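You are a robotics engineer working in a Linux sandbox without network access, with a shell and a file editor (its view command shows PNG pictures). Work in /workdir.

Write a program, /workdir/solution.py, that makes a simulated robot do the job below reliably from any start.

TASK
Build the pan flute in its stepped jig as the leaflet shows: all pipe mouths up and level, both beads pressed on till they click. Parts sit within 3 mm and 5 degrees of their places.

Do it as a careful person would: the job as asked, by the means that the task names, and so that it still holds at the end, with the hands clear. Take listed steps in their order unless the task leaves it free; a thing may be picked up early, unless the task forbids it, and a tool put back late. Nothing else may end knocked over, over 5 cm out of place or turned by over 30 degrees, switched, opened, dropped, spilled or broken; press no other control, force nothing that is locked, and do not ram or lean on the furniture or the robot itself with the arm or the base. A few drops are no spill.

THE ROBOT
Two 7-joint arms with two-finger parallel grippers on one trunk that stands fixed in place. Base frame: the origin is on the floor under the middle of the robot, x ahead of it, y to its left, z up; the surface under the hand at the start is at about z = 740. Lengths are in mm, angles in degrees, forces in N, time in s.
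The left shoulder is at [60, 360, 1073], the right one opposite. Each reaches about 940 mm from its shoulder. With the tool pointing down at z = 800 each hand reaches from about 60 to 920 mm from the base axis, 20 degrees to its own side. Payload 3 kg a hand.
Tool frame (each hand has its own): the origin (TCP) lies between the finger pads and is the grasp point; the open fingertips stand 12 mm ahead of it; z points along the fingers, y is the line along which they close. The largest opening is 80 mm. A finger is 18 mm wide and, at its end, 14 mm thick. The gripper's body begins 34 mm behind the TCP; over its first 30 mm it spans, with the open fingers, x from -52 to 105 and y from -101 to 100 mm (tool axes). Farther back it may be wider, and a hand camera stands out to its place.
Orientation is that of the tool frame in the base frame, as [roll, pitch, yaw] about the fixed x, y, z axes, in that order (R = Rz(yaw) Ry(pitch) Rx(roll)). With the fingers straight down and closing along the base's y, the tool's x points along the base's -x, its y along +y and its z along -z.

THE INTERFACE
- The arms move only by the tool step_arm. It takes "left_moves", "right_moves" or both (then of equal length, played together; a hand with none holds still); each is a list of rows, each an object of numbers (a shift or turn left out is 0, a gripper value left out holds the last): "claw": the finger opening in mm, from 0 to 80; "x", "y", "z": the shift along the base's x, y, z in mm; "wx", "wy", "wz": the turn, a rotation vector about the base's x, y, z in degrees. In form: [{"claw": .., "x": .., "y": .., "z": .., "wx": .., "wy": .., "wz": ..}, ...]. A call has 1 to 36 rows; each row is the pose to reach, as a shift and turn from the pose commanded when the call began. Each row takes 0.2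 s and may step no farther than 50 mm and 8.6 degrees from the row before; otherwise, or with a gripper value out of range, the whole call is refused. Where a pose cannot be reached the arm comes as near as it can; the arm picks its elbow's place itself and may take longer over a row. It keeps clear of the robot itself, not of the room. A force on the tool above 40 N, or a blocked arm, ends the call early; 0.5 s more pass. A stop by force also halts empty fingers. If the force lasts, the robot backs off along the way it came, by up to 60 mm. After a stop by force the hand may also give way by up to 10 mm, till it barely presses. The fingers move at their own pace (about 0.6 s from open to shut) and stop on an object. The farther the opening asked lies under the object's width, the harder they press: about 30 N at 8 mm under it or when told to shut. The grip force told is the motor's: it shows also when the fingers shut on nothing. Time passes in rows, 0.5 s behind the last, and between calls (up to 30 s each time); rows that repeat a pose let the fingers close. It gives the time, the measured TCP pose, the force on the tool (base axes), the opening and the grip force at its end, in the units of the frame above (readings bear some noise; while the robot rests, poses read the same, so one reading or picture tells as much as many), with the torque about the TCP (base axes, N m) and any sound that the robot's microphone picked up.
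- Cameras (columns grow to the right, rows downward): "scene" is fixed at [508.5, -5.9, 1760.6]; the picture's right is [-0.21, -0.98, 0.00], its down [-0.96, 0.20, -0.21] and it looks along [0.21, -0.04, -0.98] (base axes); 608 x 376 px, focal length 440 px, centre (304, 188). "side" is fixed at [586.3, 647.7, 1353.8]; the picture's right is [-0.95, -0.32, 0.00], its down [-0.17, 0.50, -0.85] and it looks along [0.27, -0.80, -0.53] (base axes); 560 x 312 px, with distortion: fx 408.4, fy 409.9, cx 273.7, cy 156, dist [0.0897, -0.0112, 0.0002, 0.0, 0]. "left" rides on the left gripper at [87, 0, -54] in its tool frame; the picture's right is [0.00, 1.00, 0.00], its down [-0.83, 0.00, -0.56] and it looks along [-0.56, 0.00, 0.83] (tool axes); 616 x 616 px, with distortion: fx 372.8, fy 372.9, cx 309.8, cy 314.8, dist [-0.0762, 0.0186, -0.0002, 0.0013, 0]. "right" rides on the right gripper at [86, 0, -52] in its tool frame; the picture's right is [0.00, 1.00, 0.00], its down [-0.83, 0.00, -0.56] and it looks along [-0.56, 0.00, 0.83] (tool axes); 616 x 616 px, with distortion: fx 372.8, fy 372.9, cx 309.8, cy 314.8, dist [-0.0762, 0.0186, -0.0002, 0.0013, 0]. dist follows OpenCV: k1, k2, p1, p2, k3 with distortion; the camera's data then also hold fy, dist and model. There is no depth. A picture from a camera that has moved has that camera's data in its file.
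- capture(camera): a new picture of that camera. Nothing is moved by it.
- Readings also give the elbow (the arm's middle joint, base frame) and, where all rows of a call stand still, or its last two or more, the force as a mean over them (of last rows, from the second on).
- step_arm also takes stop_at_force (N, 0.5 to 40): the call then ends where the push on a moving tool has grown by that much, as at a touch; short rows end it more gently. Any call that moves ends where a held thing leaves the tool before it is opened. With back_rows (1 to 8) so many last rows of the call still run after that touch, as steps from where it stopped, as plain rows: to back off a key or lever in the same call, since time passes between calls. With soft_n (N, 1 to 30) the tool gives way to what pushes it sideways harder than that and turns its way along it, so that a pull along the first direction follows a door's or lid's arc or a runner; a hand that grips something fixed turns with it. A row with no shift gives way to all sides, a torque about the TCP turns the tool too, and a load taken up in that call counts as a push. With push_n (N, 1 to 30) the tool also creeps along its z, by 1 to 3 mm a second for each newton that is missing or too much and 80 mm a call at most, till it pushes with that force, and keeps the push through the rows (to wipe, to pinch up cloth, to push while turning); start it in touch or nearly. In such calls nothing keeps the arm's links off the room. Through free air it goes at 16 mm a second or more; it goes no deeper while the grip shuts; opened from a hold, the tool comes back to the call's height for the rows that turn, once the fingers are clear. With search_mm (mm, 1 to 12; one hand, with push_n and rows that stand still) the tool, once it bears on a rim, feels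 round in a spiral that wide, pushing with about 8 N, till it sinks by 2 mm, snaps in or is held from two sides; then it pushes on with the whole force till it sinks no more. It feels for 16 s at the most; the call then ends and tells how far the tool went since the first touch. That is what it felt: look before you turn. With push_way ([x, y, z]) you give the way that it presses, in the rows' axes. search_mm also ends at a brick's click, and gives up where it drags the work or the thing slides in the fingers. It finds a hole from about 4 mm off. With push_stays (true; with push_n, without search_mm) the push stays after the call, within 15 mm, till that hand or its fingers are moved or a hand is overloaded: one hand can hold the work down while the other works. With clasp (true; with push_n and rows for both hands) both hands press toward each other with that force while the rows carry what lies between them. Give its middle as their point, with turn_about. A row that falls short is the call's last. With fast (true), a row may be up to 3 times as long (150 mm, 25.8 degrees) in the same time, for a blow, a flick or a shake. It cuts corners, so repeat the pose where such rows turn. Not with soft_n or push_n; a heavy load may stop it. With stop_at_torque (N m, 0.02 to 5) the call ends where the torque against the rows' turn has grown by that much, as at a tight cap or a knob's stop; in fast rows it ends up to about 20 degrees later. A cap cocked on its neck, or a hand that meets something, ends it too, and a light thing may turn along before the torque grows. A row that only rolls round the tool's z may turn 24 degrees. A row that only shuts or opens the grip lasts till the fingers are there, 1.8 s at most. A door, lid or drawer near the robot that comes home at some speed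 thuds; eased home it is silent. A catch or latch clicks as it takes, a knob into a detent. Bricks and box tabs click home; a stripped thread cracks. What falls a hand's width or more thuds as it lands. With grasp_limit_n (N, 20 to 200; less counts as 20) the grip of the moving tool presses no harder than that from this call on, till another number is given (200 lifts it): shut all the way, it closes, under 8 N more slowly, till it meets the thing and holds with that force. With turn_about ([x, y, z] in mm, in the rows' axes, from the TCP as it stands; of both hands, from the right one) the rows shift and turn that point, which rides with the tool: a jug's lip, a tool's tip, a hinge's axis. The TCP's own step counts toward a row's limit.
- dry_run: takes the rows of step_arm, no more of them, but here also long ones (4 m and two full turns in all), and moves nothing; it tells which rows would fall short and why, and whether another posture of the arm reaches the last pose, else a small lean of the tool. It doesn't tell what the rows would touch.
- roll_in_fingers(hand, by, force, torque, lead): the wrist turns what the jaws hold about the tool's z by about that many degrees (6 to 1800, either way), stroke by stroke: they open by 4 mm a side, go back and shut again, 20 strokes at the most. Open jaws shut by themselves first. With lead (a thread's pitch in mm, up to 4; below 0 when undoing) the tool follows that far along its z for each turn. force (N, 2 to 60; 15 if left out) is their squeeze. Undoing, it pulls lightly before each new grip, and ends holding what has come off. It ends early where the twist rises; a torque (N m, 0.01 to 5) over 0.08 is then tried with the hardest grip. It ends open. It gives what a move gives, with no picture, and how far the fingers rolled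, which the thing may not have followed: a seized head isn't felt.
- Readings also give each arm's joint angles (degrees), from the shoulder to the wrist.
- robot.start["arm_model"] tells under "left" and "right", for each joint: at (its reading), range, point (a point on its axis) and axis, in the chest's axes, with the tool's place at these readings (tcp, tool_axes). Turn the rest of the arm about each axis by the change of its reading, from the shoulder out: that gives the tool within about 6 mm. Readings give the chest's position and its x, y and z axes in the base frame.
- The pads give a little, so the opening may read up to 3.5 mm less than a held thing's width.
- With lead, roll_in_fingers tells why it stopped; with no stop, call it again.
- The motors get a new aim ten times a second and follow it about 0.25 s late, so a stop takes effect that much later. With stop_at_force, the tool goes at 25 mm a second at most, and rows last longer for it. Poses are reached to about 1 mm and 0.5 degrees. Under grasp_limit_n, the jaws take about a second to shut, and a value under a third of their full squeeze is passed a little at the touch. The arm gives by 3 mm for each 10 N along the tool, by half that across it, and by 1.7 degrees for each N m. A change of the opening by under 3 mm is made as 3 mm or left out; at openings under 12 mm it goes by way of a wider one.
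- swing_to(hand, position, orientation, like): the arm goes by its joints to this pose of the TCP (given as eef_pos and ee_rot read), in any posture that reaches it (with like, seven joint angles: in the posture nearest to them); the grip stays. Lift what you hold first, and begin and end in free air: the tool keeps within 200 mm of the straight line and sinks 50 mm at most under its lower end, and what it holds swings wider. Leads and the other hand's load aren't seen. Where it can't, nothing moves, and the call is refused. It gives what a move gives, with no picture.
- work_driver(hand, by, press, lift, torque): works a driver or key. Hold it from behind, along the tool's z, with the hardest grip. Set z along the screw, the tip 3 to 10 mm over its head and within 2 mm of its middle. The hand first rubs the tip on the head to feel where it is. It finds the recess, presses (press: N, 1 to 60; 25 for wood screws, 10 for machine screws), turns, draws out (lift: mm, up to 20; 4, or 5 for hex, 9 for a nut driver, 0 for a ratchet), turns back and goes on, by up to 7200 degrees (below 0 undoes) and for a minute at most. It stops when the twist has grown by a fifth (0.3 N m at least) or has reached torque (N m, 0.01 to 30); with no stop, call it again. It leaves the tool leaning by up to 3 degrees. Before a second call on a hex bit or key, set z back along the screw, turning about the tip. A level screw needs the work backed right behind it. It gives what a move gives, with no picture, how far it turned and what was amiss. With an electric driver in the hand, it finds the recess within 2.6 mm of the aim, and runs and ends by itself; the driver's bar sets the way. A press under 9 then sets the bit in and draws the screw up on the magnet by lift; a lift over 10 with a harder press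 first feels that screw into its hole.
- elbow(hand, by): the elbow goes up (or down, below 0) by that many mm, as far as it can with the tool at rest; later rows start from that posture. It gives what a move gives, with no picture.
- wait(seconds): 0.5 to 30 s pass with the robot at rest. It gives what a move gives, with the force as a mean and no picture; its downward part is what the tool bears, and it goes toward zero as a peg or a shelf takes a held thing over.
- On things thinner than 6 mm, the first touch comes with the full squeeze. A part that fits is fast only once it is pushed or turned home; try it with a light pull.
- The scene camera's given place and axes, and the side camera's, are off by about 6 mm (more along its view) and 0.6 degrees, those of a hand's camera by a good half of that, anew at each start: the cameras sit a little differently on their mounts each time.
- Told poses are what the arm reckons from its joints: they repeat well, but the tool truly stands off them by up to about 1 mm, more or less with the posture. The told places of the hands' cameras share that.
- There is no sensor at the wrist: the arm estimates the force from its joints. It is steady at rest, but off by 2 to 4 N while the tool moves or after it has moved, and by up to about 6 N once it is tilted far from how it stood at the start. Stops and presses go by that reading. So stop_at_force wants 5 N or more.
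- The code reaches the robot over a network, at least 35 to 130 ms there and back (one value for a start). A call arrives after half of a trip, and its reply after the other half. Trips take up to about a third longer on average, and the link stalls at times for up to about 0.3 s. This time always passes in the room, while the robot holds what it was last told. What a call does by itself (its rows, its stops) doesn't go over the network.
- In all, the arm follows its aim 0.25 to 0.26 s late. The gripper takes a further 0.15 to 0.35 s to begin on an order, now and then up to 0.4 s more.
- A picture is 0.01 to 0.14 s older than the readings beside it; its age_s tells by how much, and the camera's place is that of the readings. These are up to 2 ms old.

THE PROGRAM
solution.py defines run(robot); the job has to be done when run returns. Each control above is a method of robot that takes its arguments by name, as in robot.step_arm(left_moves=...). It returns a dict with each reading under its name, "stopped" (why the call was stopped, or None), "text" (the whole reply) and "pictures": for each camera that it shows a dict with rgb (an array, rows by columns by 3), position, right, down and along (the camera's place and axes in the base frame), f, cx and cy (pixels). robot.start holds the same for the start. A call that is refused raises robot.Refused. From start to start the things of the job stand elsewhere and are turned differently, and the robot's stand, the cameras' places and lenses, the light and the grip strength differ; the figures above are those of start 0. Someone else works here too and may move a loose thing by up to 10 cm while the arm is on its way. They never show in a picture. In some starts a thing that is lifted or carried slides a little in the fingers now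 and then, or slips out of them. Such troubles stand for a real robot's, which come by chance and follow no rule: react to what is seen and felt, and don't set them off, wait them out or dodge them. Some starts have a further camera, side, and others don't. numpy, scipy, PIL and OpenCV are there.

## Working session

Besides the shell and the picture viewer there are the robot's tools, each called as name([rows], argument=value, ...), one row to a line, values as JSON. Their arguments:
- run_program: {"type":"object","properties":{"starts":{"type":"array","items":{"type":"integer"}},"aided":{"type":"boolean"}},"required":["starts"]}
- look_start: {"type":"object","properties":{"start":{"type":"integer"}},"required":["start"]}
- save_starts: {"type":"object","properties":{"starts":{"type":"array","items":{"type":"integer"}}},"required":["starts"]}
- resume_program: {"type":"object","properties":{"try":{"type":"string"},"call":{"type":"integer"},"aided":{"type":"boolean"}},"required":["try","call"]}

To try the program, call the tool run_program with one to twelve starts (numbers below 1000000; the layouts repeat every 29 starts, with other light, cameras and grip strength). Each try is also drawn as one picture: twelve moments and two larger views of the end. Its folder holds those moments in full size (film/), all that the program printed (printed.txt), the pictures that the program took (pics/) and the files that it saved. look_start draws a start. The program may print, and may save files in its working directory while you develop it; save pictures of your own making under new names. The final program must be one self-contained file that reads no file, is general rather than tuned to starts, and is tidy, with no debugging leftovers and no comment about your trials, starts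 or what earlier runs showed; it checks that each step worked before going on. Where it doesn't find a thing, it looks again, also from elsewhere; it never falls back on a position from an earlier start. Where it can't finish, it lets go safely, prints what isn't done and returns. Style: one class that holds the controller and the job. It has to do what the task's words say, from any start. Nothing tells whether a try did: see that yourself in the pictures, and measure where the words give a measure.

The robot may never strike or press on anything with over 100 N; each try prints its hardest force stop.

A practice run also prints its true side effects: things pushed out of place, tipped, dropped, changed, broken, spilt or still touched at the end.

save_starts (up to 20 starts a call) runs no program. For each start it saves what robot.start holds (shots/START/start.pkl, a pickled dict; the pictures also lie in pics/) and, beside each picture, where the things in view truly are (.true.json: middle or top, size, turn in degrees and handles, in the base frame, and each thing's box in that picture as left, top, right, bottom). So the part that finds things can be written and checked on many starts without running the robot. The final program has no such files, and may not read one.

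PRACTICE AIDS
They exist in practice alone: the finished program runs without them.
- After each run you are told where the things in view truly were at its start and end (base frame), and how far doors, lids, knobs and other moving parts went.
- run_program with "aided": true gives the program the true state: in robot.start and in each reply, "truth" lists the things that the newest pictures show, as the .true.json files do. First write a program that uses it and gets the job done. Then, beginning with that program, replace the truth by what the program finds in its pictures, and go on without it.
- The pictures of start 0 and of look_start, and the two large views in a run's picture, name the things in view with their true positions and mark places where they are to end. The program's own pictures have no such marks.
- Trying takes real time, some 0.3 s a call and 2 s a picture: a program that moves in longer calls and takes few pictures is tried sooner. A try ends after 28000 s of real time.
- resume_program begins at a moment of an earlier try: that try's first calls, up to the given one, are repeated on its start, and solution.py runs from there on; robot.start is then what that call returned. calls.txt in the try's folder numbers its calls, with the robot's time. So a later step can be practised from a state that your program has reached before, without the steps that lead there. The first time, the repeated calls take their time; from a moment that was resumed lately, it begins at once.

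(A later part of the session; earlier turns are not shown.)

```bash
cd /workdir; cat dev/src/30_edges.py dev/src/40_search.py
```

```text
# ---------------------------------------------------------------- fitting shapes to pictures

NUDGES = [from_twist(0.01 * axis) for axis in np.eye(6)]


def make_view(picture):
    """A picture with its lens, its told place and its gradients."""
    axes = Rotation.from_matrix(np.array([picture['right'], picture['down'], picture['along']]).T).as_matrix()
    rgb = np.asarray(picture['rgb'], np.float32)
    smooth = cv2.GaussianBlur(rgb, (0, 0), 0.7)
    return SimpleNamespace(
        rgb=rgb, pose=frame(picture['position'], axes), solids=[], tint=None,
        focal=np.array([picture['f'], picture.get('fy', picture['f'])]),
        centre=np.array([picture['cx'], picture['cy']]), dist=np.array(picture.get('dist', np.zeros(5)), float),
        along_u=cv2.Scharr(smooth, -1, 1, 0, scale=1 / 32), along_v=cv2.Scharr(smooth, -1, 0, 1, scale=1 / 32))


def project(view, points):
    """Pixels of points in the base frame; those behind or far beside the camera land outside the picture."""
    local = (points - view.pose[:3, 3]) @ view.pose[:3, :3]
    x, y = local[..., 0] / np.maximum(local[..., 2], 1e-3), local[..., 1] / np.maximum(local[..., 2], 1e-3)
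    r2 = np.minimum(x * x + y * y, 2.5)
    k1, k2, p1, p2, k3 = view.dist
    radial = 1 + r2 * (k1 + r2 * (k2 + r2 * k3))
    bent = np.stack([x * radial + 2 * p1 * x * y + p2 * (r2 + 2 * x * x),
                     y * radial + p1 * (r2 + 2 * y * y) + 2 * p2 * x * y], -1)
    return np.where((r2 < 2.5)[..., None], bent * view.focal + view.centre, -1e3)


def in_picture(view, pixels, border=4):
    return ((pixels > border) & (pixels < np.array(view.rgb.shape[1::-1]) - 1 - border)).all(-1)


def sample(image, pixels):
    return cv2.remap(image, pixels.astype(np.float32), None, cv2.INTER_LINEAR, borderMode=cv2.BORDER_REPLICATE)


def outline(shape, eye):
    """The shape's edge samples as seen from the eye (in the shape's frame), with the flanks of its round parts."""
    rows = [shape.edges]
    for x, y, radius, z0, z1 in shape.flanks:
        way = eye[:2] - (x, y)
        if np.hypot(*way) > 1.3 * radius:
            for side in (-1, 1):
                angle = np.arctan2(way[1], way[0]) + side * np.arccos(radius / np.hypot(*way))
                out = np.array([np.cos(angle), np.sin(angle), 0])
                foot = (x, y, 0) + radius * out
                rows.append(line(foot + (0, 0, z0), foot + (0, 0, z1), out, spacing=shape.spacing))
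    edges = np.concatenate(rows)
    sight = unit(eye - edges[:, :3])
    return edges[(sight * edges[:, 9:12]).sum(1) >= edges[:, 12]]


def edge_evidence(view, shape, pose, pivot, others, spread):
    """Looks across each visible edge of the shape for steps in colour, as far as the pose may be off."""
    eye = view.pose[:3, 3]
    edges = outline(shape, place(inverse(pose), eye))
    points = place(pose, edges[:, :3])
    pixels = project(view, points)
    tangent = project(view, place(pose, edges[:, :3] + 0.1 * edges[:, 3:6])) - pixels
    seen = in_picture(view, pixels) & (np.linalg.norm(tangent, axis=1) > 5 / np.linalg.norm(points - eye, axis=1))
    seen[seen] = ~hidden(moved(shape.solids, pose) + others + view.solids,
                         place(pose, edges[seen, :3] + edges[seen, 6:9]), eye)
    if seen.sum() < 4:
        return None
    edges, pixels, tangent = edges[seen], pixels[seen], unit(tangent[seen])
    normal = tangent[:, ::-1] * (1, -1)
    nudged = np.stack([place(pose @ pivot @ step @ inverse(pivot), edges[:, :3]) for step in NUDGES], 1)
    slope = ((project(view, nudged) - pixels[:, None]) * normal[:, None]).sum(2) / 0.01
    reach = int(np.clip(2.5 * np.linalg.norm(slope * spread, axis=1).max() + 4, 5, 60))
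    steps = np.arange(-reach, reach + 0.25, 0.5)
    track = pixels[:, None] + steps[None, :, None] * normal[:, None]
    du, dv = (sum(sample(g, track + k * tangent[:, None]) for k in (-1.2, 0, 1.2)) / 3 for g in (view.along_u, view.along_v))
    across = np.linalg.norm(du * normal[:, :1, None] + dv * normal[:, 1:, None], axis=2)
    askew = np.linalg.norm(du * tangent[:, :1, None] + dv * tangent[:, 1:, None], axis=2)
    before, here, after = across[:, :-2], across[:, 1:-1], across[:, 2:]
    clean = np.maximum(here - 1.5 * askew[:, 1:-1] - 1.5, 0)
    strength = np.where((here > before) & (here >= after) & in_picture(view, track[:, 1:-1], 2), clean / (clean + 9), 0)
    offset = steps[1:-1] + 0.25 * (after - before) / np.maximum(2 * here - before - after, 1e-6)
    best = np.argsort(-strength, axis=1)[:, :8]
    pad = ((0, 0), (0, 8 - best.shape[1]))
    return SimpleNamespace(slope=slope, pixels=pixels, normal=normal, edges=edges,
                           offset=np.pad(np.take_along_axis(offset, best, 1), pad),
                           strength=np.pad(np.take_along_axis(strength, best, 1), pad))


def settle(evidence, twist, prior, spread, widths):
    """Pulls the edges onto the nearest colour steps. Gives the twist, its score and its information matrix."""
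    slope, offset, strength = evidence
    for width in widths:
        miss = offset - (slope @ twist)[:, None]
        pull = strength * np.exp(-0.5 * (miss / width) ** 2)
        total = pull.sum(1)
        weight = total / (total + 0.15) * strength.max(1) / (EDGE_NOISE ** 2 + 0.3 * width ** 2)
        information = slope.T @ (slope * weight[:, None])
        aim = (pull * miss).sum(1) / (total + 1e-9)
        twist = twist + np.linalg.solve(information + np.diag(spread ** -2.0),
                                        slope.T @ (weight * aim) + (prior - twist) / spread ** 2)
    return twist, pull.max(1).sum() - 0.5 * (((twist - prior) / spread) ** 2).sum(), information


def fit(views, shape, guess, spread, others=(), pivot=np.eye(4)):
    """The pose near the guess at which the shape's edges match best. spread: mm and degrees in the pivot's frame."""
    spread, others, pose = np.array(spread, float), list(others), guess
    result = SimpleNamespace(pose=guess, support=0.0, count=0, information=np.zeros((6, 6)))
    for stage in range(3):
        found = [edge_evidence(v, shape, pose, pivot, others, spread * (stage == 0)) for v in views]
        found = [e for e in found if e is not None]
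        if not found:
            return result
        evidence = [np.concatenate([getattr(e, key) for e in found]) for key in ('slope', 'offset', 'strength')]
        slope, offset, strength = evidence
        prior = to_twist(inverse(pose @ pivot) @ guess @ pivot)
        if stage == 0:
            width = np.clip(np.sqrt(((slope * spread) ** 2).sum(1).mean()) / 5, 1.0, 3.0)
            table = (strength[:, None] * np.exp(-0.5 * ((offset[:, None] - np.arange(-64, 65)[:, None]) / width) ** 2)).max(2)
            trials = np.r_[np.zeros((1, 6)), np.random.default_rng(0).normal(size=(3000, 6))] * spread
            scores = table[np.arange(len(slope)), np.clip(np.rint(trials @ slope.T).astype(int) + 64, 0, 128)].sum(1)
            starts, widths = trials[np.r_[0, np.argsort(-scores)[:10]]], np.geomspace(1.3 * width, 0.9, 8)
        else:
            starts, widths = np.zeros((1, 6)), np.geomspace(1.2, 0.7, 5)
        twist, _, information = max((settle(evidence, t, prior, spread, widths) for t in starts), key=lambda r: r[1])
        pose = from_twist(to_twist(pose @ pivot @ from_twist(twist) @ inverse(pivot)))
    hit = (strength * (abs(offset - (slope @ twist)[:, None]) < 1.2)).max(1)
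    return SimpleNamespace(pose=pose, support=float(np.minimum(hit / 0.35, 1).mean()), count=len(hit), information=information)


# ---------------------------------------------------------------- searching pictures by colour

def log_colours(rgb):
    logs = np.log(rgb + 8.0)
    return np.stack([logs.mean(-1), logs[..., 0] - logs[..., 1], logs[..., 2] - logs[..., 1]], -1)


def tint(view):
    """The picture's colours against those of the table top in it."""
    if view.tint is None:
        colours = log_colours(cv2.GaussianBlur(view.rgb, (0, 0), 0.8))
        pixels = colours[::4, ::4].reshape(-1, 3)
        pixels = pixels[pixels[:, 0] > np.percentile(pixels[:, 0], 25)]
        wood = np.array([0.31, -0.36])
        for width in (0.12, 0.1, 0.08, 0.06, 0.05, 0.05):
            weight = np.exp(-0.5 * (((pixels[:, 1:] - wood) / width) ** 2).sum(1)) + 1e-12
            wood = weight @ pixels[:, 1:] / weight.sum()
        view.tint = (colours - np.r_[weight @ pixels[:, 0] / weight.sum(), wood]).astype(np.float32)
    return view.tint


def likeness(colours, name):
    wanted = np.array(COLOURS[name], np.float32)
    return 1 / (1 + (((colours - wanted[:3]) / wanted[3:]) ** 2).sum(-1) / 6) ** 2


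def resemblance(views, marks, pose, others):
    """How well the colours at the marks agree with a thing at this pose, up to 1."""
    score = 0.0
    for name, weight, points in marks:
        points, values = place(pose, points), []
        for view in views:
            pixels = project(view, points)
            seen = in_picture(view, pixels, 1) & ~hidden(others + view.solids, points, view.pose[:3, 3])
            values += list(likeness(sample(tint(view), pixels[None])[0], name)[seen])
        score += weight * (np.mean(values) if values else UNSEEN)
    return score / sum(weight for _, weight, _ in marks if weight > 0)


def colour_map(views, name, points, others):
    """The mean likeness to the colour at a grid of points, over the views that show them."""
    total, count = 0.0, 0
    for view in views:
        pixels = project(view, points)
        seen = in_picture(view, pixels, 1)
        seen[seen] = ~hidden(others + view.solids, points[seen], view.pose[:3, 3])
        total, count = total + seen * likeness(sample(tint(view), pixels), name), count + seen
    return np.where(count > 0, total / np.maximum(count, 1), UNSEEN).astype(np.float32)


def table_grid(centre, cells, cell):
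    steps = np.arange(-cells, cells + 1) * cell
    return np.stack(np.meshgrid(steps + centre[0], steps + centre[1], [TABLE], indexing='ij'), -1)[:, :, 0]


def search(views, rests, centre, radius, cell, others, count):
    """Slides each rest's marks over the table around the centre. Gives the best as (score, rest, place on the table)."""
    extent = int(max(np.hypot(*points[:, :2].T).max() for rest in rests for _, _, points in rest.marks) / cell) + 2
    ground = table_grid(centre, int(radius / cell) + extent, cell)
    inner = ground[extent:-extent, extent:-extent]
    layer = lru_cache(maxsize=None)(lambda name, z: colour_map(views, name, ground + z * UP, others))
    size, places = len(inner), []
    for rest in rests:
        best, best_yaw = np.full((size, size), -9.0, np.float32), np.zeros((size, size))
        for yaw in rest.yaws:
            score = np.zeros((size, size), np.float32)
            for name, weight, points in rest.marks:
                for (i, j), z in zip(np.rint(place(turn('z', yaw), points)[:, :2] / cell).astype(int) + extent, points[:, 2]):
                    score += np.float32(weight / len(points)) * layer(name, round(z))[i:i + size, j:j + size]
            best_yaw[score > best] = yaw
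            best = np.maximum(best, score)
        best /= sum(weight for _, weight, _ in rest.marks if weight > 0)
        for _ in range(count):
            at = np.unravel_index(best.argmax(), best.shape)
            places.append((float(best[at]), rest, frame(inner[at]) @ turn('z', best_yaw[at])))
            best[np.linalg.norm(inner - inner[at], axis=-1) < max(16, 0.5 * extent * cell)] = -9
    return sorted(places, key=lambda found: -found[0])[:count]
```

```bash
cd /workdir; cat dev/src/50_arm.py dev/src/60_parts.py
```

```text
# ---------------------------------------------------------------- the arm's geometry

TRUNK = box(-200, 130, -200, 200, 0, 1400)


def tool_axes(yaw, tilt=0.0):
    """Fingers down, camera looking toward yaw; a positive tilt points the fingers that way too."""
    return turn('z', yaw) @ turn('y', -tilt) @ np.diag([-1.0, 1.0, -1.0, 1.0])


def slant(tools):
    """A cost for how far tool poses are from pointing straight down."""
    return np.where(lean(tools) > 80, (180 - lean(tools)) / 30, np.inf)


def staleness(tools, misses):
    """A cost for tool poses that are like ones that have gone wrong."""
    return sum(5 * (abs((tools - miss)[:, :3] * (40, 40, 40, 1)).max((1, 2)) < 15) for miss in misses)


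def chain(arm, joints):
    """For rows of joint angles: each joint's point and axis, and the tool's pose."""
    axes, origin = np.tile(np.eye(3), (len(joints), 1, 1)), np.zeros((len(joints), 3))
    points, ways = [], []
    for k in range(7):
        points.append(axes @ arm.points[k] + origin)
        ways.append(axes @ arm.axes[k])
        cross = np.cross(np.eye(3), arm.axes[k])
        angle = np.radians(joints[:, k] - arm.at[k])[:, None, None]
        axes = axes @ (np.eye(3) + np.sin(angle) * cross + (1 - np.cos(angle)) * cross @ cross)
        origin = points[k] - axes @ arm.points[k]
    link = np.tile(np.eye(4), (len(joints), 1, 1))
    link[:, :3, :3], link[:, :3, 3] = axes, origin
    return np.stack(points, 1), np.stack(ways, 1), link @ arm.tool


def solve_joints(arm, poses):
    """Joint angles with the elbow up for each pose, and a cost of that posture (infinite where out of reach)."""
    poses = np.reshape(poses, (-1, 4, 4))
    joints = np.tile(REST, (len(poses), 1))
    out = poses[:, :2, 3] - arm.points[0][:2]
    joints[:, 0] = np.degrees(np.arctan2(out[:, 1], out[:, 0])) * arm.axes[0][2]
    _, ways, tool = chain(arm, joints)
    spin = np.arctan2((np.cross(tool[:, :3, 1], poses[:, :3, 1]) * ways[:, 6]).sum(1), (tool[:, :3, 1] * poses[:, :3, 1]).sum(1))
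    middle = arm.limits[6].mean()
    joints[:, 6] = middle + wrap(np.degrees(spin) - middle)
    for step in range(22):
        points, ways, tool = chain(arm, joints)
        error = np.c_[poses[:, :3, 3] - tool[:, :3, 3],
                      200 * Rotation.from_matrix(poses[:, :3, :3] @ tool[:, :3, :3].transpose(0, 2, 1)).as_rotvec()]
        jacobian = np.concatenate([np.cross(ways, tool[:, None, :3, 3] - points), 200 * ways], 2)
        drift = np.radians(REST - joints) * (0.1, 0, 0.3, 0, 0.1, 0, 0) * (step < 14)
        wanted = error - (drift[:, None] @ jacobian)[:, 0]
        damping = 4 + 0.05 * (error ** 2).sum(1)[:, None, None]
        change = jacobian @ np.linalg.solve(jacobian.transpose(0, 2, 1) @ jacobian + damping * np.eye(6), wanted[..., None])
        joints = joints + np.clip(np.degrees(change[..., 0] + drift), -20, 20)
        joints[:, 3] = np.maximum(joints[:, 3], STRETCHED)
    room = np.minimum(joints - arm.limits[:, 0], arm.limits[:, 1] - joints)
    room[:, 3] = arm.limits[3, 1] - joints[:, 3]
    cost = (np.maximum(35 - room, 0) ** 2).sum(1) / 200 + np.maximum(62 - joints[:, 3], 0) ** 2 / 150
    cost += (joints[:, 4] / 80) ** 2 + ((joints[:, 6] - middle) / 250) ** 2
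    return joints, np.where((np.linalg.norm(error, axis=1) < 0.5) & (room.min(1) > 6), cost, np.inf)


def link_gap(arm, joints, solids):
    """The least distance from the middle of the arm's links to the solids. The arm minds the trunk by itself."""
    knots = chain(arm, joints[None])[0][0, [1, 3, 5, 6]]
    points = np.concatenate([np.linspace(a, b, n) for a, b, n in zip(knots, knots[1:], (6, 10, 3))])
    return gap_to([s for s in solids if s is not TRUNK], points, 100)


@lru_cache(maxsize=None)
def hand_skin(gap):
    """Points on the fingers, and on the rest of the hand."""
    solids = hand_solids(gap)
    return skin(solids[:6], 5.0), np.r_[skin(solids[6:-2], 11.0), skin(solids[-2:], 16.0)]


@lru_cache(maxsize=None)
def hand_corners(gap):
    return skin(hand_solids(gap), 300.0)


def bounds(solids):
    poses = np.array([s.pose for s in solids])
    return poses[:, :3, 3], (abs(poses[:, :3, :3]) @ np.array([s.half for s in solids])[..., None])[..., 0]


def gap_to(solids, points, far=30.0):
    """The least distance between the points and the solids, if under far."""
    if not solids:
        return far
    middles, spans = bounds(solids)
    apart = np.maximum(middles - spans - points.max(0), points.min(0) - middles - spans).max(1)
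    for k in np.argsort(apart):
        if apart[k] >= far:
            break
        near = points[(abs(points - middles[k]) < spans[k] + max(far, 0)).all(1)]
        if len(near):
            far = min(far, distance_to(solids[k:k + 1], near).min())
    return far


def stretch(arm, poses):
    """A lower limit to the cost of the posture for each tool pose, by how far the wrist is from the shoulder."""
    to_shoulder = arm.points[1] - poses[:, :3, 3] + WRIST_BACK * poses[:, :3, 2]
    along = (to_shoulder * poses[:, :3, 2]).sum(1)
    across = np.linalg.norm(np.cross(to_shoulder, poses[:, :3, 2]), axis=1)
    spare = ARM_SPAN - np.hypot(along, across - WRIST_SIDE)
    return np.where(spare > 0, 5 * np.maximum(1 - spare / 28, 0) ** 3, np.inf)


def sift(poses, gap, solids):
    """The indices of the tool poses in which the hand is not plainly in collision."""
    keep = np.flatnonzero((poses[:, 2, :3] @ hand_corners(gap).T).min(1) + poses[:, 2, 3] > TABLE + 1.2)
    if not len(keep):
        return keep
    points = np.r_[hand_corners(gap), hand_skin(gap)[1][::9]] @ poses[keep, :3, :3].transpose(0, 2, 1) + poses[keep, None, :3, 3]
    middles, spans = bounds(solids)
    for k in np.flatnonzero((abs(middles - np.clip(middles, points.min((0, 1)), points.max((0, 1)))) < spans).all(1)):
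        near = points[..., 2] < middles[k, 2] + spans[k, 2] + 1.8
        free = np.ones(near.shape, bool)
        free[near] = distance_to(solids[k:k + 1], points[near]) > 1.8
        keep, points = keep[free.all(1)], points[free.all(1)]
    return keep


def crowding(arm, pose, joints, gap, solids, load=None):
    """A cost for how near the hand, its load and the arm come to the solids and the table; infinite where they touch."""
    fingers, body = (place(pose, points) for points in hand_skin(gap))
    cost = 0.0
    for room, least, easy in ((lambda: gap_to(solids, fingers, 6), 1.8, 6),
                              (lambda: min(gap_to(solids, body, 14), body[:, 2].min() - TABLE), 3.5, 14),
                              (lambda: link_gap(arm, joints, solids), 72, 100),
                              (lambda: 8 if load is None else gap_to(solids, place(pose, load), 8), 2.5, 8)):
        free = room()
        if free < least:
            return np.inf
        cost += 2 * ((easy - free) / (easy - least)) ** 2 * (free < easy)
    return cost


def cheapest(arm, poses, costs, gap, solids, ways=(), bound=np.inf, load=None):
    """The cost and the index of the best pose that the arm reaches freely and can leave along each of the ways,
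    if that cost is under the bound."""
    least, best = costs + stretch(arm, poses), None
    order = np.argsort(least)[:(least < bound).sum()]
    points = np.concatenate(hand_skin(gap) + (() if load is None else (load,)))
    steps = [step for way in ways for step in np.linspace(way, 0, int(np.linalg.norm(way) / 8) + 1, endpoint=False)]
    for first in range(0, len(order), 100):
        batch = order[first:first + 100]
        batch = batch[least[batch] < bound - 0.5 * (best is not None)]
        batch = batch[sift(poses[batch], gap, solids)]
        if len(batch):
            joints, posture = solve_joints(arm, np.concatenate([frame(way) @ poses[batch] for way in [0 * UP, *ways]]))
            totals = costs[batch] + posture.reshape(-1, len(batch)).max(0)
            for k in np.argsort(totals):
                if totals[k] >= bound:
                    break
                total = totals[k] + crowding(arm, poses[batch[k]], joints[k], gap, solids, load)
                if total < bound and all(gap_to(solids, place(poses[batch[k]], points) + step, 4) > 1.8 for step in steps):
                    bound, best = total, batch[k]
    return (np.inf, None) if best is None else (bound, best)


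def stroke(arm, start, end, speed):
    """Rows of joint angles that ease from one posture to another."""
    share = np.linspace(0, 1, 40)
    poses = chain(arm, start + share[:, None] * (end - start))[2]
    turned = np.degrees(Rotation.from_matrix(poses[1:, :3, :3] @ poses[:-1, :3, :3].transpose(0, 2, 1)).magnitude())
    effort = np.r_[0, np.cumsum(np.maximum(np.linalg.norm(np.diff(poses[:, :3, 3], axis=0), axis=1) / speed, turned / 8))]
    count = int(effort[-1]) + 3
    pace = np.minimum(np.minimum(np.arange(1, count + 1), np.arange(count, 0, -1)), 3)
    return start + np.interp(np.cumsum(pace) / pace.sum() * effort[-1], effort, share)[:, None] * (end - start)


def route(arm, start, goal, points, solids, speed):
    """Tool poses from the posture start to the goal that keep the points (tool frame) clear, or None."""
    def room(pose, joints):
        world = place(pose, points)
        return min(gap_to(solids, world), world[:, 2].min() - TABLE, link_gap(arm, joints, solids) - 68)

    def raised(pose, height):
        back = unit((arm.points[0] - pose[:3, 3]) * (1, 1, 0))
        poses = [frame(k * back + max(height - pose[2, 3], 0) * UP) @ pose for k in range(0, 240, 30)]
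        joints, costs = solve_joints(arm, poses)
        return joints[np.argmin(costs + np.arange(len(poses)))]

    here, end = chain(arm, start[None])[2][0], solve_joints(arm, goal)[0][0]
    ends = [(here, room(here, start)), (goal, room(goal, end))]
    best, best_margin = None, -np.inf
    for lift in (None, 0, 40, 90, 150, 220, 300):
        vias = [] if lift is None else [raised(pose, max(here[2, 3], goal[2, 3]) + lift) for pose in (here, goal)]
        knots = [start] + vias + [end]
        path = np.concatenate([stroke(arm, a, b, speed) for a, b in zip(knots, knots[1:]) if abs(a - b).max() > 0.05] + [[end]])
        fine = np.linspace(np.r_[[start], path[:-1]], path, 4)[1:].reshape(-1, 7)
        margin = np.inf
        for pose, joints in zip(chain(arm, fine)[2], fine):
            wanted = min([25] + [free + 0.2 * np.linalg.norm(pose[:3, 3] - at[:3, 3]) for at, free in ends])
            free = room(pose, joints)
            margin = min(margin, free - wanted if free > min(3, wanted - 1.5) else -np.inf)
            if margin <= best_margin:
                break
        if margin > best_margin:
            best, best_margin = path, margin
        if best_margin > -2.5:
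            break
    return None if best is None else chain(arm, best)[2]


def make_arm(start, name):
    model = start['arm_model'][name]
    chest = frame(start['chest position'], np.array(start['chest axes']).T)
    tool = frame(model['tcp'], Rotation.from_matrix(np.array(model['tool_axes']).T).as_matrix())
    return SimpleNamespace(name=name, at=np.array(model['at']), limits=np.array(model['range']), tool=chest @ tool,
                           points=place(chest, model['point']), axes=unit(np.array(model['axis']) @ chest[:3, :3].T),
                           mount=np.eye(4), calibrated=False, jig=None, parked=False, held=None, grip=None, anchor=None,
                           origin=None, width=0)


# ---------------------------------------------------------------- the parts and how they are held

def resting(shape, roll=0.0, pitch=0.0, base=0.0):
    """The pose of a shape tipped about x and y, with its middle over the origin and its lowest point at the base."""
    pose = turn('y', pitch) @ turn('x', roll) @ frame(-shape.middle)
    return shift(z=base - place(pose, skin(shape.solids, 3.0))[:, 2].min()) @ pose


def make_rest(pose, marks, yaws):
    """A way that a thing may lie, with its marks above the table and the headings at which to search for it."""
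    marks = [(name, weight, place(pose, points)) for name, weight, points in marks]
    if lean(pose) > 1:
        for _, _, points in marks:
            points[:, 2] = np.maximum(4 * np.round(points[:, 2] / 4), 0)
    return SimpleNamespace(pose=pose, marks=marks, yaws=yaws)


def make_thing(name, shape, rests, kind=None, alike=(), **more):
    """rests: the usual one first; alike: poses, in the thing's own frame, that its colours cannot tell from its own."""
    return SimpleNamespace(name=name, shape=shape, rests=rests, kind=kind, alike=list(alike), pose=None, lost=True, **more)


def make_fixture(name, shape, yaws):
    return make_thing(name, shape, [make_rest(np.eye(4), shape.marks, yaws)])


def make_hold(cost, pose, width, exact=True, rolls=(0,), reach=0.0):
    """A way to hold a part: the tool's pose in the part's frame. Only an exact hold will do for seating it.
    The tool may come rolled about a point between the pads, where the part rights itself as they close."""
    return SimpleNamespace(cost=cost, pose=pose, width=width, exact=exact, roll_costs=(np.array(rolls) / 6) ** 2,
                           rolls=np.array([shift(z=reach) @ turn('x', roll) @ shift(z=-reach) for roll in rolls]))


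def bar_holds(pegged):
    holds = []
    for tilt in range(-48, 49, 8):
        tips = 12 * np.cos(np.radians(tilt)) + 9 * abs(np.sin(np.radians(tilt))) + 2
        for x in (0, -21, 21, -42, 42, -58, 58, -78, 78, -96, 96):
            holds.append(make_hold(((x - 21) / 35) ** 2, shift(x, 0, tips) @ tool_axes(0, tilt), 28, abs(x) < 60))
        for x in (-31.5, 31.5, -73.5, 73.5):
            holds += [make_hold((x / 35) ** 2, shift(x, 8, 7) @ turn('x', -90) @ tool_axes(yaw, tilt), 14, False) for yaw in (0, 180)]
        if pegged:
            holds += [make_hold(3, shift(PEGS[1], 0, COLLAR + tips) @ tool_axes(yaw, tilt), 7, False) for yaw in range(0, 360, 15)]
    return holds


def round_holds(width, stations, pad_points, rolls=(0,)):
    """Holds across a round part, with a station (cost, height) of its axis at a point (cost, x, z) between the pads."""
    return [make_hold(cost + more, shift(z=height) @ tool_axes(0, tilt) @ shift(-x, 0, -z), width, True, rolls, z)
            for cost, height in stations for more, x, z in pad_points for tilt in range(-176, 177, 8)]


def make_part(name, kind, shape, rests, alike, seat, entry, holds, stands):
    """seat: its place in the jig; entry: the height over that where it is free; stands: the ways to set it down."""
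    turns = np.array([turn('z', angle) for angle in range(0, 360, 180 if kind == 'bar' else 10)])
    return make_thing(name, shape, rests, kind, alike, seat=seat, entry=entry, holds=holds, turns=turns,
                      exact_holds=[hold for hold in holds if hold.exact],
                      stands=[resting(shape, roll) for roll in stands], misses=[], shut_in=False, clicked=False, done=False)


def end_for_end(shape):
    return frame(shape.middle) @ turn('y', 180) @ frame(-shape.middle)


def make_bar(name, pegged, height, entry):
    shape, half, whole = bar_shape(pegged), range(0, 180, 2), range(0, 360, 3)
    rests = [make_rest(shift(z=base), shape.marks, half) for base in (0, height)]
    rests += [make_rest(resting(shape, roll, pitch), shape.side_marks if roll > 45 else shape.marks, whole)
              for roll, pitch in [(90, 0), (25, 0), (65, 0)] + [(roll, pitch) for roll in (0, 90) for pitch in (9, 18, 28)]]
    return make_part(name, 'bar', shape, rests, [end_for_end(shape)] * pegged, shift(z=height), entry, bar_holds(pegged), (0, 90))


def make_pipe(x, length, colour):
    shape, foot = pipe_shape(length, colour), MOUTH - length
    rests = [make_rest(shift(z=base), shape.marks, [0]) for base in (5, 0, foot)]
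    rests += [make_rest(resting(shape, roll, 0, base), shape.side_marks, range(0, 180 if roll == 90 else 360, 4))
              for roll, base in [(90, base) for base in (0, RACK, POST + BAR)] + [(roll, 0) for roll in (82, 74, 66, 57, 48, 38, 26)]]
    stations = [(0, length - 16), (1.4, length - 9), (2.6, length - 3), (2, length - 30), (4, length / 2), (6, 16)]
    holds = round_holds(16, stations, [(0, 0, 0), (1.5, 0, 7), (2, -6, 8), (2, 6, 8)])
    return make_part(f'{colour} pipe', 'pipe', shape, rests, [end_for_end(shape)], shift(x, 0, foot), POST + BAR + 10 - foot,
                     holds, (0, 90))


def make_bead(name, x):
    shape, top = bead_shape(), POST + COLLAR + BAR
    rests = [make_rest(shift(z=base), shape.marks, [0]) for base in (0, 12, RACK, POST + BAR, top + 2)]
    alike = [resting(shape, 180)] + [turn('z', yaw) @ resting(shape, roll) for roll in (90, 130) for yaw in range(0, 360, 24)]
    pad_points = [(0, 0, 7), (0.5, -4, 7.5), (0.5, 4, 7.5), (1.2, -6, 8), (1.2, 6, 8), (3, 0, 11), (4, -5, 11), (4, 5, 11)]
    holds = round_holds(19, [(0, 8)], pad_points, (0, -5, 5, -10, 10))
    return make_part(name, 'bead', shape, rests, alike, shift(x, 0, top), 22, holds, (0, 102))


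def make_parts():
    """The parts in the leaflet's order."""
    return [make_bar('pegged bar', True, POST, 16), *map(make_pipe, HOLES, PIPE_LENGTHS, PIPE_COLOURS),
            make_bar('upper bar', False, POST + COLLAR, MOUTH + 10 - POST - COLLAR),
            *map(make_bead, ('first bead', 'second bead'), PEGS)]


def middle(thing, pose=None):
    return place(thing.pose if pose is None else pose, thing.shape.middle)


def grounded(part, pose):
    """The pose, raised if it reaches into the table."""
    return shift(z=max(TABLE - place(pose, skin(part.shape.solids, 12.0))[:, 2].min(), 0)) @ pose


def refit(views, thing, guess, spread, others):
    """Fits a resting thing. spread: mm along the table and upward, and degrees of tipping."""
    along, upward, tipping = spread
    swing = np.degrees(along / max(thing.shape.solids[0].half))
    return fit(views, thing.shape, guess, (along, along, upward, tipping, tipping, swing), others,
               inverse(guess) @ frame(middle(thing, guess)))


def solve_mount(sightings, jig, jig_spread):
    """The hand camera's true place against its told one, and the jig's pose, from several sightings of the jig."""
    floor = np.diag(np.array([0.4, 0.4, 0.4, 0.08, 0.08, 0.08]) ** 2)
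    weights = [np.linalg.cholesky(np.linalg.inv(np.linalg.inv(s.information + 1e-3 * np.eye(6)) + floor)).T for s in sightings]

    def misses(x):
        mount, pose = from_twist(x[:6]), jig @ from_twist(x[6:])
        return np.concatenate([w @ to_twist(inverse(pose) @ s.told @ mount @ s.seen) for s, w in zip(sightings, weights)]
                              + [x[:6] / (4, 4, 5, 0.4, 0.4, 0.4), x[6:] / jig_spread])

    x = least_squares(misses, np.zeros(12), loss='soft_l1', f_scale=2.5).x
    return from_twist(x[:6]), jig @ from_twist(x[6:])


def upright(pose):
    """The pose set upright on the table."""
    return shift(pose[0, 3], pose[1, 3], TABLE) @ turn('z', heading(pose))


def offset(part, pose, wanted):
    """How far (mm) and by how much (degrees) the part at this pose is off the wanted one."""
    between = inverse(wanted) @ pose
    angle = max(lean(between), abs(wrap(2 * heading(between))) / 2 * (part.kind == 'bar'))
    return np.linalg.norm(middle(part, pose) - middle(part, wanted)), angle
```

```bash
cd /workdir; sed -n 1,350p dev/src/70_job.py
```

```text
# ---------------------------------------------------------------- the controller and the job

class FluteBuilder:
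    """Drives the two arms and builds the flute. A step that goes wrong raises RuntimeError."""

    def __init__(self, robot):
        self.robot, self.readings = robot, robot.start
        self.arms = [make_arm(robot.start, name) for name in ('left', 'right')]
        for arm in self.arms:
            arm.aim = self.pose(arm)
            arm.camera = inverse(self.pose(arm)) @ make_view(robot.start['pictures'][arm.name]).pose
        self.jig = make_fixture('jig', jig_shape(), range(0, 360, 3))
        self.rack = make_fixture('rack', rack_shape(), range(0, 180, 3))
        self.parts, self.leaflets = make_parts(), []
        self.unseen = [box(250, 1400, -900, 900, TABLE, TABLE + 280)]
        self.ground = self.bare = self.trouble = None
        self.clicks = 0

    # ------------------------------------------------------------ what is known

    def pose(self, arm):
        angles = self.readings[f'{arm.name}_ee_rot']
        return frame(self.readings[f'{arm.name}_eef_pos'], Rotation.from_euler('xyz', angles, degrees=True).as_matrix())

    def gap(self, arm):
        return self.readings[f'{arm.name}_finger_gap']

    def solids(self, *without):
        """The solids of all things whose place is known, but for those named."""
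        return [TRUNK] + [
            s for thing in [self.jig, self.rack] + self.leaflets + self.parts
            if not thing.lost and not any(thing is other for other in without) for s in moved(thing.shape.solids, thing.pose)]

    def load(self, arm):
        """Points on the held part, in the tool frame."""
        return place(arm.grip, skin(arm.held.shape.solids, 4.0)) if arm.held else None

    def seat_of(self, part):
        return self.jig.pose @ part.seat

    def seated(self, part):
        """Tells whether the part is in its place; a bead may still have to be pressed down."""
        away, angle = offset(part, part.pose, self.seat_of(part))
        if part.kind == 'bead':
            return np.hypot(*(part.pose - self.seat_of(part))[:2, 3]) < 2.5 and away < 6.5 and angle < 15
        return away < 2.5 and angle < 4

    def possible(self, part, pose, slack):
        """Tells whether the part can rest at this pose: on something, but not in the table, a fixture or its like."""
        points = place(pose, skin(part.shape.solids, 12.0))
        height = points[:, 2].min() - TABLE
        under = points[points[:, 2] < TABLE + height + 4] - (slack + 2) * UP
        fixtures = self.solids(*self.parts, self.rack if part.kind == 'pipe' else None)
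        twins = [other for other in self.parts if other.kind == part.kind and other is not part and not other.lost]
        return (height > -slack and (height < slack + 2 or gap_to(self.solids(part, *self.parts[-2:]), under) < -1)
                and gap_to(fixtures, points) > -slack - 6 * (part.kind == 'pipe')
                and all(np.linalg.norm(middle(part, pose) - middle(twin)) > 13 for twin in twins))

    def hands(self):
        """The arms, the one that is at work first."""
        return sorted(self.arms, key=lambda arm: (arm.parked, not arm.calibrated))

    # ------------------------------------------------------------ moving

    def play(self, arm, poses, claw=None, **options):
        """Runs the tool through the poses, one a row. With a force among the options, tells whether it stopped early."""
        for first in range(0, len(poses), 36):
            rows, batch = [], poses[first:first + 36]
            for pose in batch:
                twist = np.r_[pose[:3, 3] - arm.aim[:3, 3], to_twist(pose @ inverse(arm.aim))[3:]]
                rows.append(dict(zip(('x', 'y', 'z', 'wx', 'wy', 'wz'), twist.tolist())))
            if claw is not None:
                rows[0]['claw'] = float(claw)
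            self.readings = self.robot.step_arm(**{f'{arm.name}_moves': rows}, **options)
            self.clicks += 'snap' in str(self.readings.get('heard'))
            stopped, part = self.readings['stopped'], arm.held
            astray = stopped or 'push_n' in options or np.linalg.norm((self.pose(arm) - batch[-1])[:3, 3]) > 2.5
            arm.aim = self.pose(arm) if astray else batch[-1]
            if part:
                part.pose = self.pose(arm) @ arm.grip
                if self.gap(arm) < arm.width - 4.5 or 'left the tool' in str(stopped):
                    arm.held, part.lost = None, True
                    raise RuntimeError(f'the {part.name} slipped out of the fingers')
            if stopped and not options:
                raise RuntimeError(stopped)
            if stopped:
                return True
        return False

    def glide(self, arm, goal, speed=20.0, **options):
        """Moves the tool on a straight line, by speed mm a row."""
        twist = to_twist(inverse(arm.aim) @ goal)
        count = int(max(np.linalg.norm(twist[:3]) / speed, np.linalg.norm(twist[3:]) / 4)) + 1
        return self.play(arm, [arm.aim @ from_twist(twist * (k + 1) / count) for k in range(count)], **options)

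    def rise(self, arm, height, speed=12.0, **options):
        return self.glide(arm, shift(z=height + self.pose(arm)[2, 3] - arm.aim[2, 3]) @ arm.aim, speed, **options)

    def descend(self, arm, goal):
        """Lowers the tool from above to a pose at which it should touch nothing."""
        self.glide(arm, shift(z=arm.aim[2, 3] - goal[2, 3] - 10) @ goal)
        self.glide(arm, goal, 5, stop_at_force=8)
        if np.linalg.norm(self.pose(arm)[:3, 3] - goal[:3, 3]) > 2.5:
            raise RuntimeError('the hand met something on its way down')

    def set_gap(self, arm, gap):
        self.play(arm, [arm.aim] * 3, claw=gap)

    def travel(self, arm, goal, claw=None):
        """Takes the hand to the goal on a way that is clear of all known things."""
        arm.parked = False
        points = hand_skin(round(max(self.gap(arm), claw or 0))) + ((self.load(arm),) if arm.held else ())
        start = np.array(self.readings[f'{arm.name}_joint angles'])
        path = route(arm, start, goal, np.concatenate(points), self.solids(arm.held) + self.unseen, 36 if arm.held else 46)
        if path is None:
            raise RuntimeError('no clear way for the hand')
        error = arm.aim[:3, 3] - chain(arm, start[None])[2][0, :3, 3]
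        path[:, :3, 3] += np.linspace(1, 0, len(path))[:, None] * error
        self.play(arm, path, claw)
        if self.readings[f'{arm.name}_elbow'][2] < chain(arm, solve_joints(arm, goal)[0])[0][0, 3, 2] - 40:
            self.readings = self.robot.elbow(hand=arm.name, by=300)
        miss = to_twist(inverse(self.pose(arm)) @ goal)
        arm.aim = self.pose(arm) @ from_twist(np.clip(miss, -SLACK, SLACK))
        if np.linalg.norm(miss[:3]) > 6 or np.linalg.norm(miss[3:]) > 2:
            raise RuntimeError('the hand fell short')

    def park(self, arm):
        if not arm.parked:
            side = np.sign(arm.points[0][1])
            self.travel(arm, shift(400, side * 500, 1190) @ tool_axes(side * 20))
            arm.parked = True

    def use(self, arm):
        """Clears the room for this arm, and has its camera calibrated."""
        self.park(self.arms[arm is self.arms[0]])
        if not arm.calibrated:
            self.calibrate(arm)

    # ------------------------------------------------------------ seeing

    def look(self, arm):
        """A view from the hand's camera; it also serves to check on what the hand holds."""
        reply = self.robot.capture(camera=arm.name)
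        self.clicks += 'snap' in str(reply.get('heard'))
        view = make_view(reply['pictures'][arm.name])
        view.told = self.pose(arm) @ arm.camera
        view.pose = view.told @ arm.mount
        view.solids = swollen(moved(hand_solids(self.gap(arm))[:7], self.pose(arm)), 1.0)
        if arm.held:
            self.inspect(arm, view)
            view.solids += swollen(moved(arm.held.shape.solids, arm.held.pose), 1.0)
        return view

    def view_of(self, arm, point, distance, yaw, tilt, *without):
        """A view of the point from as near to the wanted side as the arm gets, if any; yaw 0 looks away from the shoulder."""
        aside = 0.4 * distance if arm.held else 0
        way, eye = point - arm.points[0], place(arm.camera, (aside, -aside / 2, distance))
        yaw += np.degrees(np.arctan2(way[1], way[0]))
        options = [(y, t) for y in range(-180, 180, 15) for t in range(-40, 31, 10)]
        poses = np.array([frame(point) @ tool_axes(y, t) @ frame(-eye) for y, t in options])
        screens = self.solids(arm.held, *without)
        costs = [abs(wrap(y - yaw)) / 20 + abs(t - tilt) / 12
                 + 15 * hidden(screens, np.array([point]), (pose @ arm.camera)[:3, 3])[0] for (y, t), pose in zip(options, poses)]
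        _, best = cheapest(arm, poses, np.array(costs), 80, self.solids(arm.held) + self.unseen, load=self.load(arm))
        if best is None:
            return []
        self.travel(arm, poses[best], None if arm.held else 80)
        return [self.look(arm)]

    def calibrate(self, arm):
        """Looks at the jig from several sides to learn how the camera sits on the hand. Gives the views."""
        views, sightings, first = [], [], not any(a.calibrated for a in self.arms)
        known = self.jig.pose
        for yaw, tilt, distance in CALIBRATION_VIEWS:
            centre = place(self.jig.pose, (0, 0, 50))
            for view in self.view_of(arm, centre, distance, yaw, tilt, self.jig, *self.parts):
                views.append(view)
                guesses = [self.jig.pose]
                if first and not sightings:
                    guess = search([view], self.jig.rests, centre, 60, 3.0, [], 1)[0][2]
                    guesses = [guess, guess @ turn('z', 180)]
                found = max((fit([view], self.jig.shape, guess, (5, 5, 5, 0.5, 0.5, 1.5), self.solids(self.jig))
                             for guess in guesses), key=lambda f: f.support)
                if found.support > 0.5 and found.count > 100:
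                    sightings.append(SimpleNamespace(told=view.told, seen=inverse(view.pose) @ found.pose,
                                                     information=found.information))
                    spread = (30, 30, 0.4, 0.05, 0.05, 5) if first else (0.7, 0.7, 0.4, 0.05, 0.05, 0.1)
                    arm.mount, self.jig.pose = solve_mount(sightings, upright(found.pose if first else known), spread)
        if len(sightings) < 3:
            raise RuntimeError('the jig is not in sight')
        for view in views:
            view.pose = view.told @ arm.mount
        arm.calibrated, arm.jig = True, self.jig.pose
        return views

    def spot(self, thing, views, centre, radius, cell, tumbled=False):
        """Searches the views for the thing around the centre, and notes its pose if it is there.
        A thing that may have tumbled is looked for in all its rests, else only in its usual one."""
        others, best = self.solids(thing), 0.0
        if not views:
            return False
        spread = (cell, 2.5, 3) if tumbled else (cell, 0.4, 0.1)
        for score, rest, ground in search(views, thing.rests if tumbled else thing.rests[:1], centre, radius, cell, others, 8):
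            for alike in [np.eye(4)] + thing.alike * tumbled if score > max(0.3, best) else ():
                if not thing.kind or self.possible(thing, ground @ rest.pose @ alike, 8 + cell):
                    found = refit(views, thing, ground @ rest.pose @ alike, spread, others)
                    colour = resemblance(views, rest.marks, found.pose @ inverse(rest.pose @ alike), others)
                    if (found.count >= 20 and found.support > 0.45 and colour > 0.42 and found.support * colour > max(best, 0.3)
                            and (not thing.kind or self.possible(thing, found.pose, 4 + cell / 2))):
                        best, thing.pose, thing.lost = found.support * colour, found.pose, False
        return best > 0

    def survey(self, rank):
        """Finds the jig (at the scene camera's guess of this rank), the other things and the bare table."""
        for arm in self.arms:
            self.park(arm)
        view = make_view(self.robot.capture(camera='scene')['pictures']['scene'])
        self.jig.pose, self.jig.lost = search([view], self.jig.rests, (650, 0), 400, 4.0, [], rank + 1)[rank][2], False
        views = self.calibrate(min(self.arms, key=lambda a: np.linalg.norm(a.points[0] - self.jig.pose[:3, 3])))
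        centre, self.leaflets = self.jig.pose[:3, 3], []
        for _ in range(2):
            leaflet = make_fixture('leaflet', leaflet_shape(), range(0, 360, 4))
            if self.spot(leaflet, views, centre, 750, 8.0):
                self.leaflets.append(leaflet)
        if not self.spot(self.rack, views, centre, 420, 4.0):
            self.seek(self.rack)
        for part in self.parts:
            self.spot(part, views, *((self.rack.pose[:3, 3], 100, 2.0) if part.kind == 'pipe' else (centre, 450, 3.0)))
        self.unseen, self.ground = [], table_grid(centre, 80, CELL)
        wood = cv2.medianBlur(colour_map(views, 'table', self.ground, self.solids()), 5) > 0.35
        self.bare = np.pad((wood | (distance_to(self.solids(), self.ground) < 25))[1:-1, 1:-1], 1)

    def seek(self, thing):
        """Looks for a lost thing from several sides, where it was last and then all round the jig; then from near by."""
        arm, centre, views = self.hands()[0], self.jig.pose[:3, 3], []
        last = centre if thing.pose is None else upright(thing.pose)[:3, 3]
        tumbled = thing.kind is not None
        for point, distance, yaws in ((last, 340, (-50, 50)), (last, 340, (140, -140)), (centre, 480, (-60, 60)),
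                                      (centre, 480, (150, -150, 0))):
            for yaw in yaws:
                views += self.view_of(arm, point + 30 * UP, distance, yaw, -20, self.jig)
            if self.spot(thing, views[-4:], point, distance - 100, 3.0, tumbled):
                point, distance = middle(thing), 280 if arm.held else 170 + max(thing.shape.solids[0].half)
                near = [view for yaw in (-70, 70) for view in self.view_of(arm, point, distance, yaw, -10, thing)]
                if self.spot(thing, near + views[-1:], point, 24, 2.0, tumbled):
                    return
                thing.lost = True
        raise RuntimeError(f'the {thing.name} is nowhere to be seen')

    def confirm(self, part, view, spread=(2, 0.7, 0.4)):
        """Measures a resting part anew, if the view shows its place. Tells whether it is there; if not, it is lost."""
        found = refit([view], part, part.pose, spread, self.solids(part))
        if found.count >= 20:
            part.lost = found.support < 0.55
            part.pose = part.pose if part.lost else found.pose
        return not part.lost

    def inspect(self, arm, view):
        """Measures how the held part sits in the fingers, and notes it if it has slid."""
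        part, tool = arm.held, self.pose(arm)
        close, wide = (fit([view], part.shape, tool @ arm.anchor, spread, self.solids(part), inverse(arm.anchor))
                       for spread in ((0.7, 0.8, 0.6, 0.7, 0.9, 0.7), (4, 1, 4, 1.5, 6, 1.5)))
        slid = wide.support > close.support + 0.04
        found = wide if slid else close
        if found.support < 0.45:
            raise RuntimeError(f'the {part.name} is not in the fingers as it was')
        arm.grip, part.pose = inverse(tool) @ found.pose, found.pose
        if slid:
            arm.anchor = arm.grip

    def sight_jig(self, arm, views):
        """Measures the jig, with what is seated in it, as these views have it."""
        done = [part for part in self.parts if part.done]
        whole = joined([thing.shape for thing in [self.jig] + done], [np.eye(4)] + [part.seat for part in done])
        found = fit(views, whole, arm.jig, (1.0, 1.0, 0.8, 0.12, 0.12, 0.2), self.solids(self.jig, arm.held, *done), shift(z=POST))
        if found.count >= 100 and found.support > 0.55 and np.linalg.norm((found.pose - arm.jig)[:3, 3]) < 4:
            self.jig.pose = found.pose
            for part in done:
                part.pose = self.seat_of(part)

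    # ------------------------------------------------------------ planning

    def plan(self, part, holds, goals, entry, start=None, bound=np.inf):
        """A good hand and one of the holds to take the part from the start (where it is) to one of the goals, or None."""
        start, goals = grounded(part, part.pose) if start is None else start, np.reshape(goals, (-1, 1, 4, 4))
        solids, best, enough = self.solids(part), SimpleNamespace(cost=bound, arm=None), bound
        tools = part.turns @ np.array([hold.pose for hold in holds])[:, None]
        least = slant(start @ tools).min(1) + slant(goals[0] @ tools).min(1) + [hold.cost for hold in holds]
        for k in np.argsort(least):
            hold, gap = holds[k], holds[k].width + SPARE
            if least[k] >= enough:
                break
            if gap_to(part.shape.solids, place(hold.pose, hand_skin(gap)[1])) < 4:
                continue
            picks, puts = (start @ tools[k, :, None] @ hold.rolls).reshape(-1, 4, 4), (goals @ tools[k]).reshape(-1, 4, 4)
            costs = hold.cost + slant(picks) + np.resize(hold.roll_costs, len(picks)) + staleness(picks, part.misses)
            pads, eyes = (picks @ shift(z=6))[:, :3, 3].mean(0), (picks @ self.arms[0].camera)[:, :3, 3]
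            costs += 2.5 * hidden(solids, eyes + HOVER * UP, pads) + 1.5 * hidden(solids, eyes, pads)
            for arm in self.hands():
                cost, pick = cheapest(arm, picks, costs + arm.parked + (not arm.calibrated), gap, solids, [HOVER * UP],
                                      best.cost - min((slant(puts) + stretch(arm, puts)).min(), 99))
                if pick is not None:
                    cost, put = cheapest(arm, puts, cost + slant(puts), gap, solids, [entry * UP], best.cost)
                    if put is not None:
                        enough = (cost + least[k]) / 2
                        best = SimpleNamespace(cost=cost, arm=arm, hold=hold, roll=hold.rolls[pick % len(hold.rolls)],
                                               approach=inverse(start) @ picks[pick])
        return best if best.arm else None

    def effort(self, bead, pose, built=True, bound=HARD):
        """The cost of taking a bead at this pose with a plain hold: as things are, or once bars and pipes are seated."""
        solids = self.solids(bead) if not built else self.solids(*self.parts) + [
            s for part in self.parts if part.kind != 'bead' for s in moved(part.shape.solids, self.seat_of(part))]
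        holds = [hold for hold in bead.holds if hold.cost < 2]
        picks = (grounded(bead, pose) @ bead.turns @ np.array([hold.pose for hold in holds])[:, None]).reshape(-1, 4, 4)
        costs = np.repeat([hold.cost for hold in holds], len(bead.turns)) + slant(picks)
        return min(cheapest(arm, picks, costs, holds[0].width + SPARE, solids, [HOVER * UP], bound)[0] for arm in self.arms)

    def plan_push(self, arms, part, point, height, way):
        """The best hand and pose to push the part along the way, with the shut fingers or the foot of a held pipe
        starting at this height over the point. Gives None if there is none."""
        axes = np.array([tool_axes(yaw, tilt) for yaw in range(0, 360, 15) for tilt in range(-40, 41, 8)])
        best = SimpleNamespace(cost=np.inf, arm=None)
        for arm in arms:
            load, solids = self.load(arm), self.solids(part, arm.held)
            tip, pusher = (arm.grip @ shift(z=6), load) if arm.held else (shift(z=12) @ turn('x', 180), hand_skin(0)[0])
            tools = frame(point) @ axes @ frame(-tip[:3, 3])
            tools[:, 2, 3] = height - (axes[:, 2, :3] @ pusher.T).min(1)
            eyes = (tools @ arm.camera)[:, :3, 3] + way + (HOVER - 20) * UP
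            costs = slant(tools) + (lean(tools @ tip) / 16) ** 2 + arm.parked + 4 * hidden(solids, eyes, middle(part) + way)
            costs += np.linalg.norm(tools[:, :3, 0] - arm.aim[:3, 0], axis=1)
            cost, k = cheapest(arm, tools, costs, round(self.gap(arm)) if arm.held else 0, solids, [(HOVER - 20) * UP, way],
                               best.cost, load)
            if k is not None:
                best = SimpleNamespace(cost=cost, arm=arm, tool=tools[k], way=way)
        return best if best.arm else None

    def plan_topple(self, bar, pose):
        """The push that lays a bar on its underside, if it lies on its side and has room to fall."""
        for side in (-1,) if bar is self.parts[0] else (-1, 1):
            way, centre = side * unit(pose[:3, 2] * (1, 1, 0)), middle(bar, pose)
            fallen = shift(*(centre + 24 * way)[:2], TABLE) @ turn('z', heading(pose))
            points = place(fallen, skin(bar.shape.solids, 5.0))
            if gap_to(self.solids(bar), points) > 4 and self.on_table(points):
                push = self.plan_push(self.hands(), bar, centre - 29 * way, centre[2] + 5, 42 * way + 6 * UP)
                if push:
                    return push
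        return None

    def plan_stroke(self, arm, bead, start, end):
```

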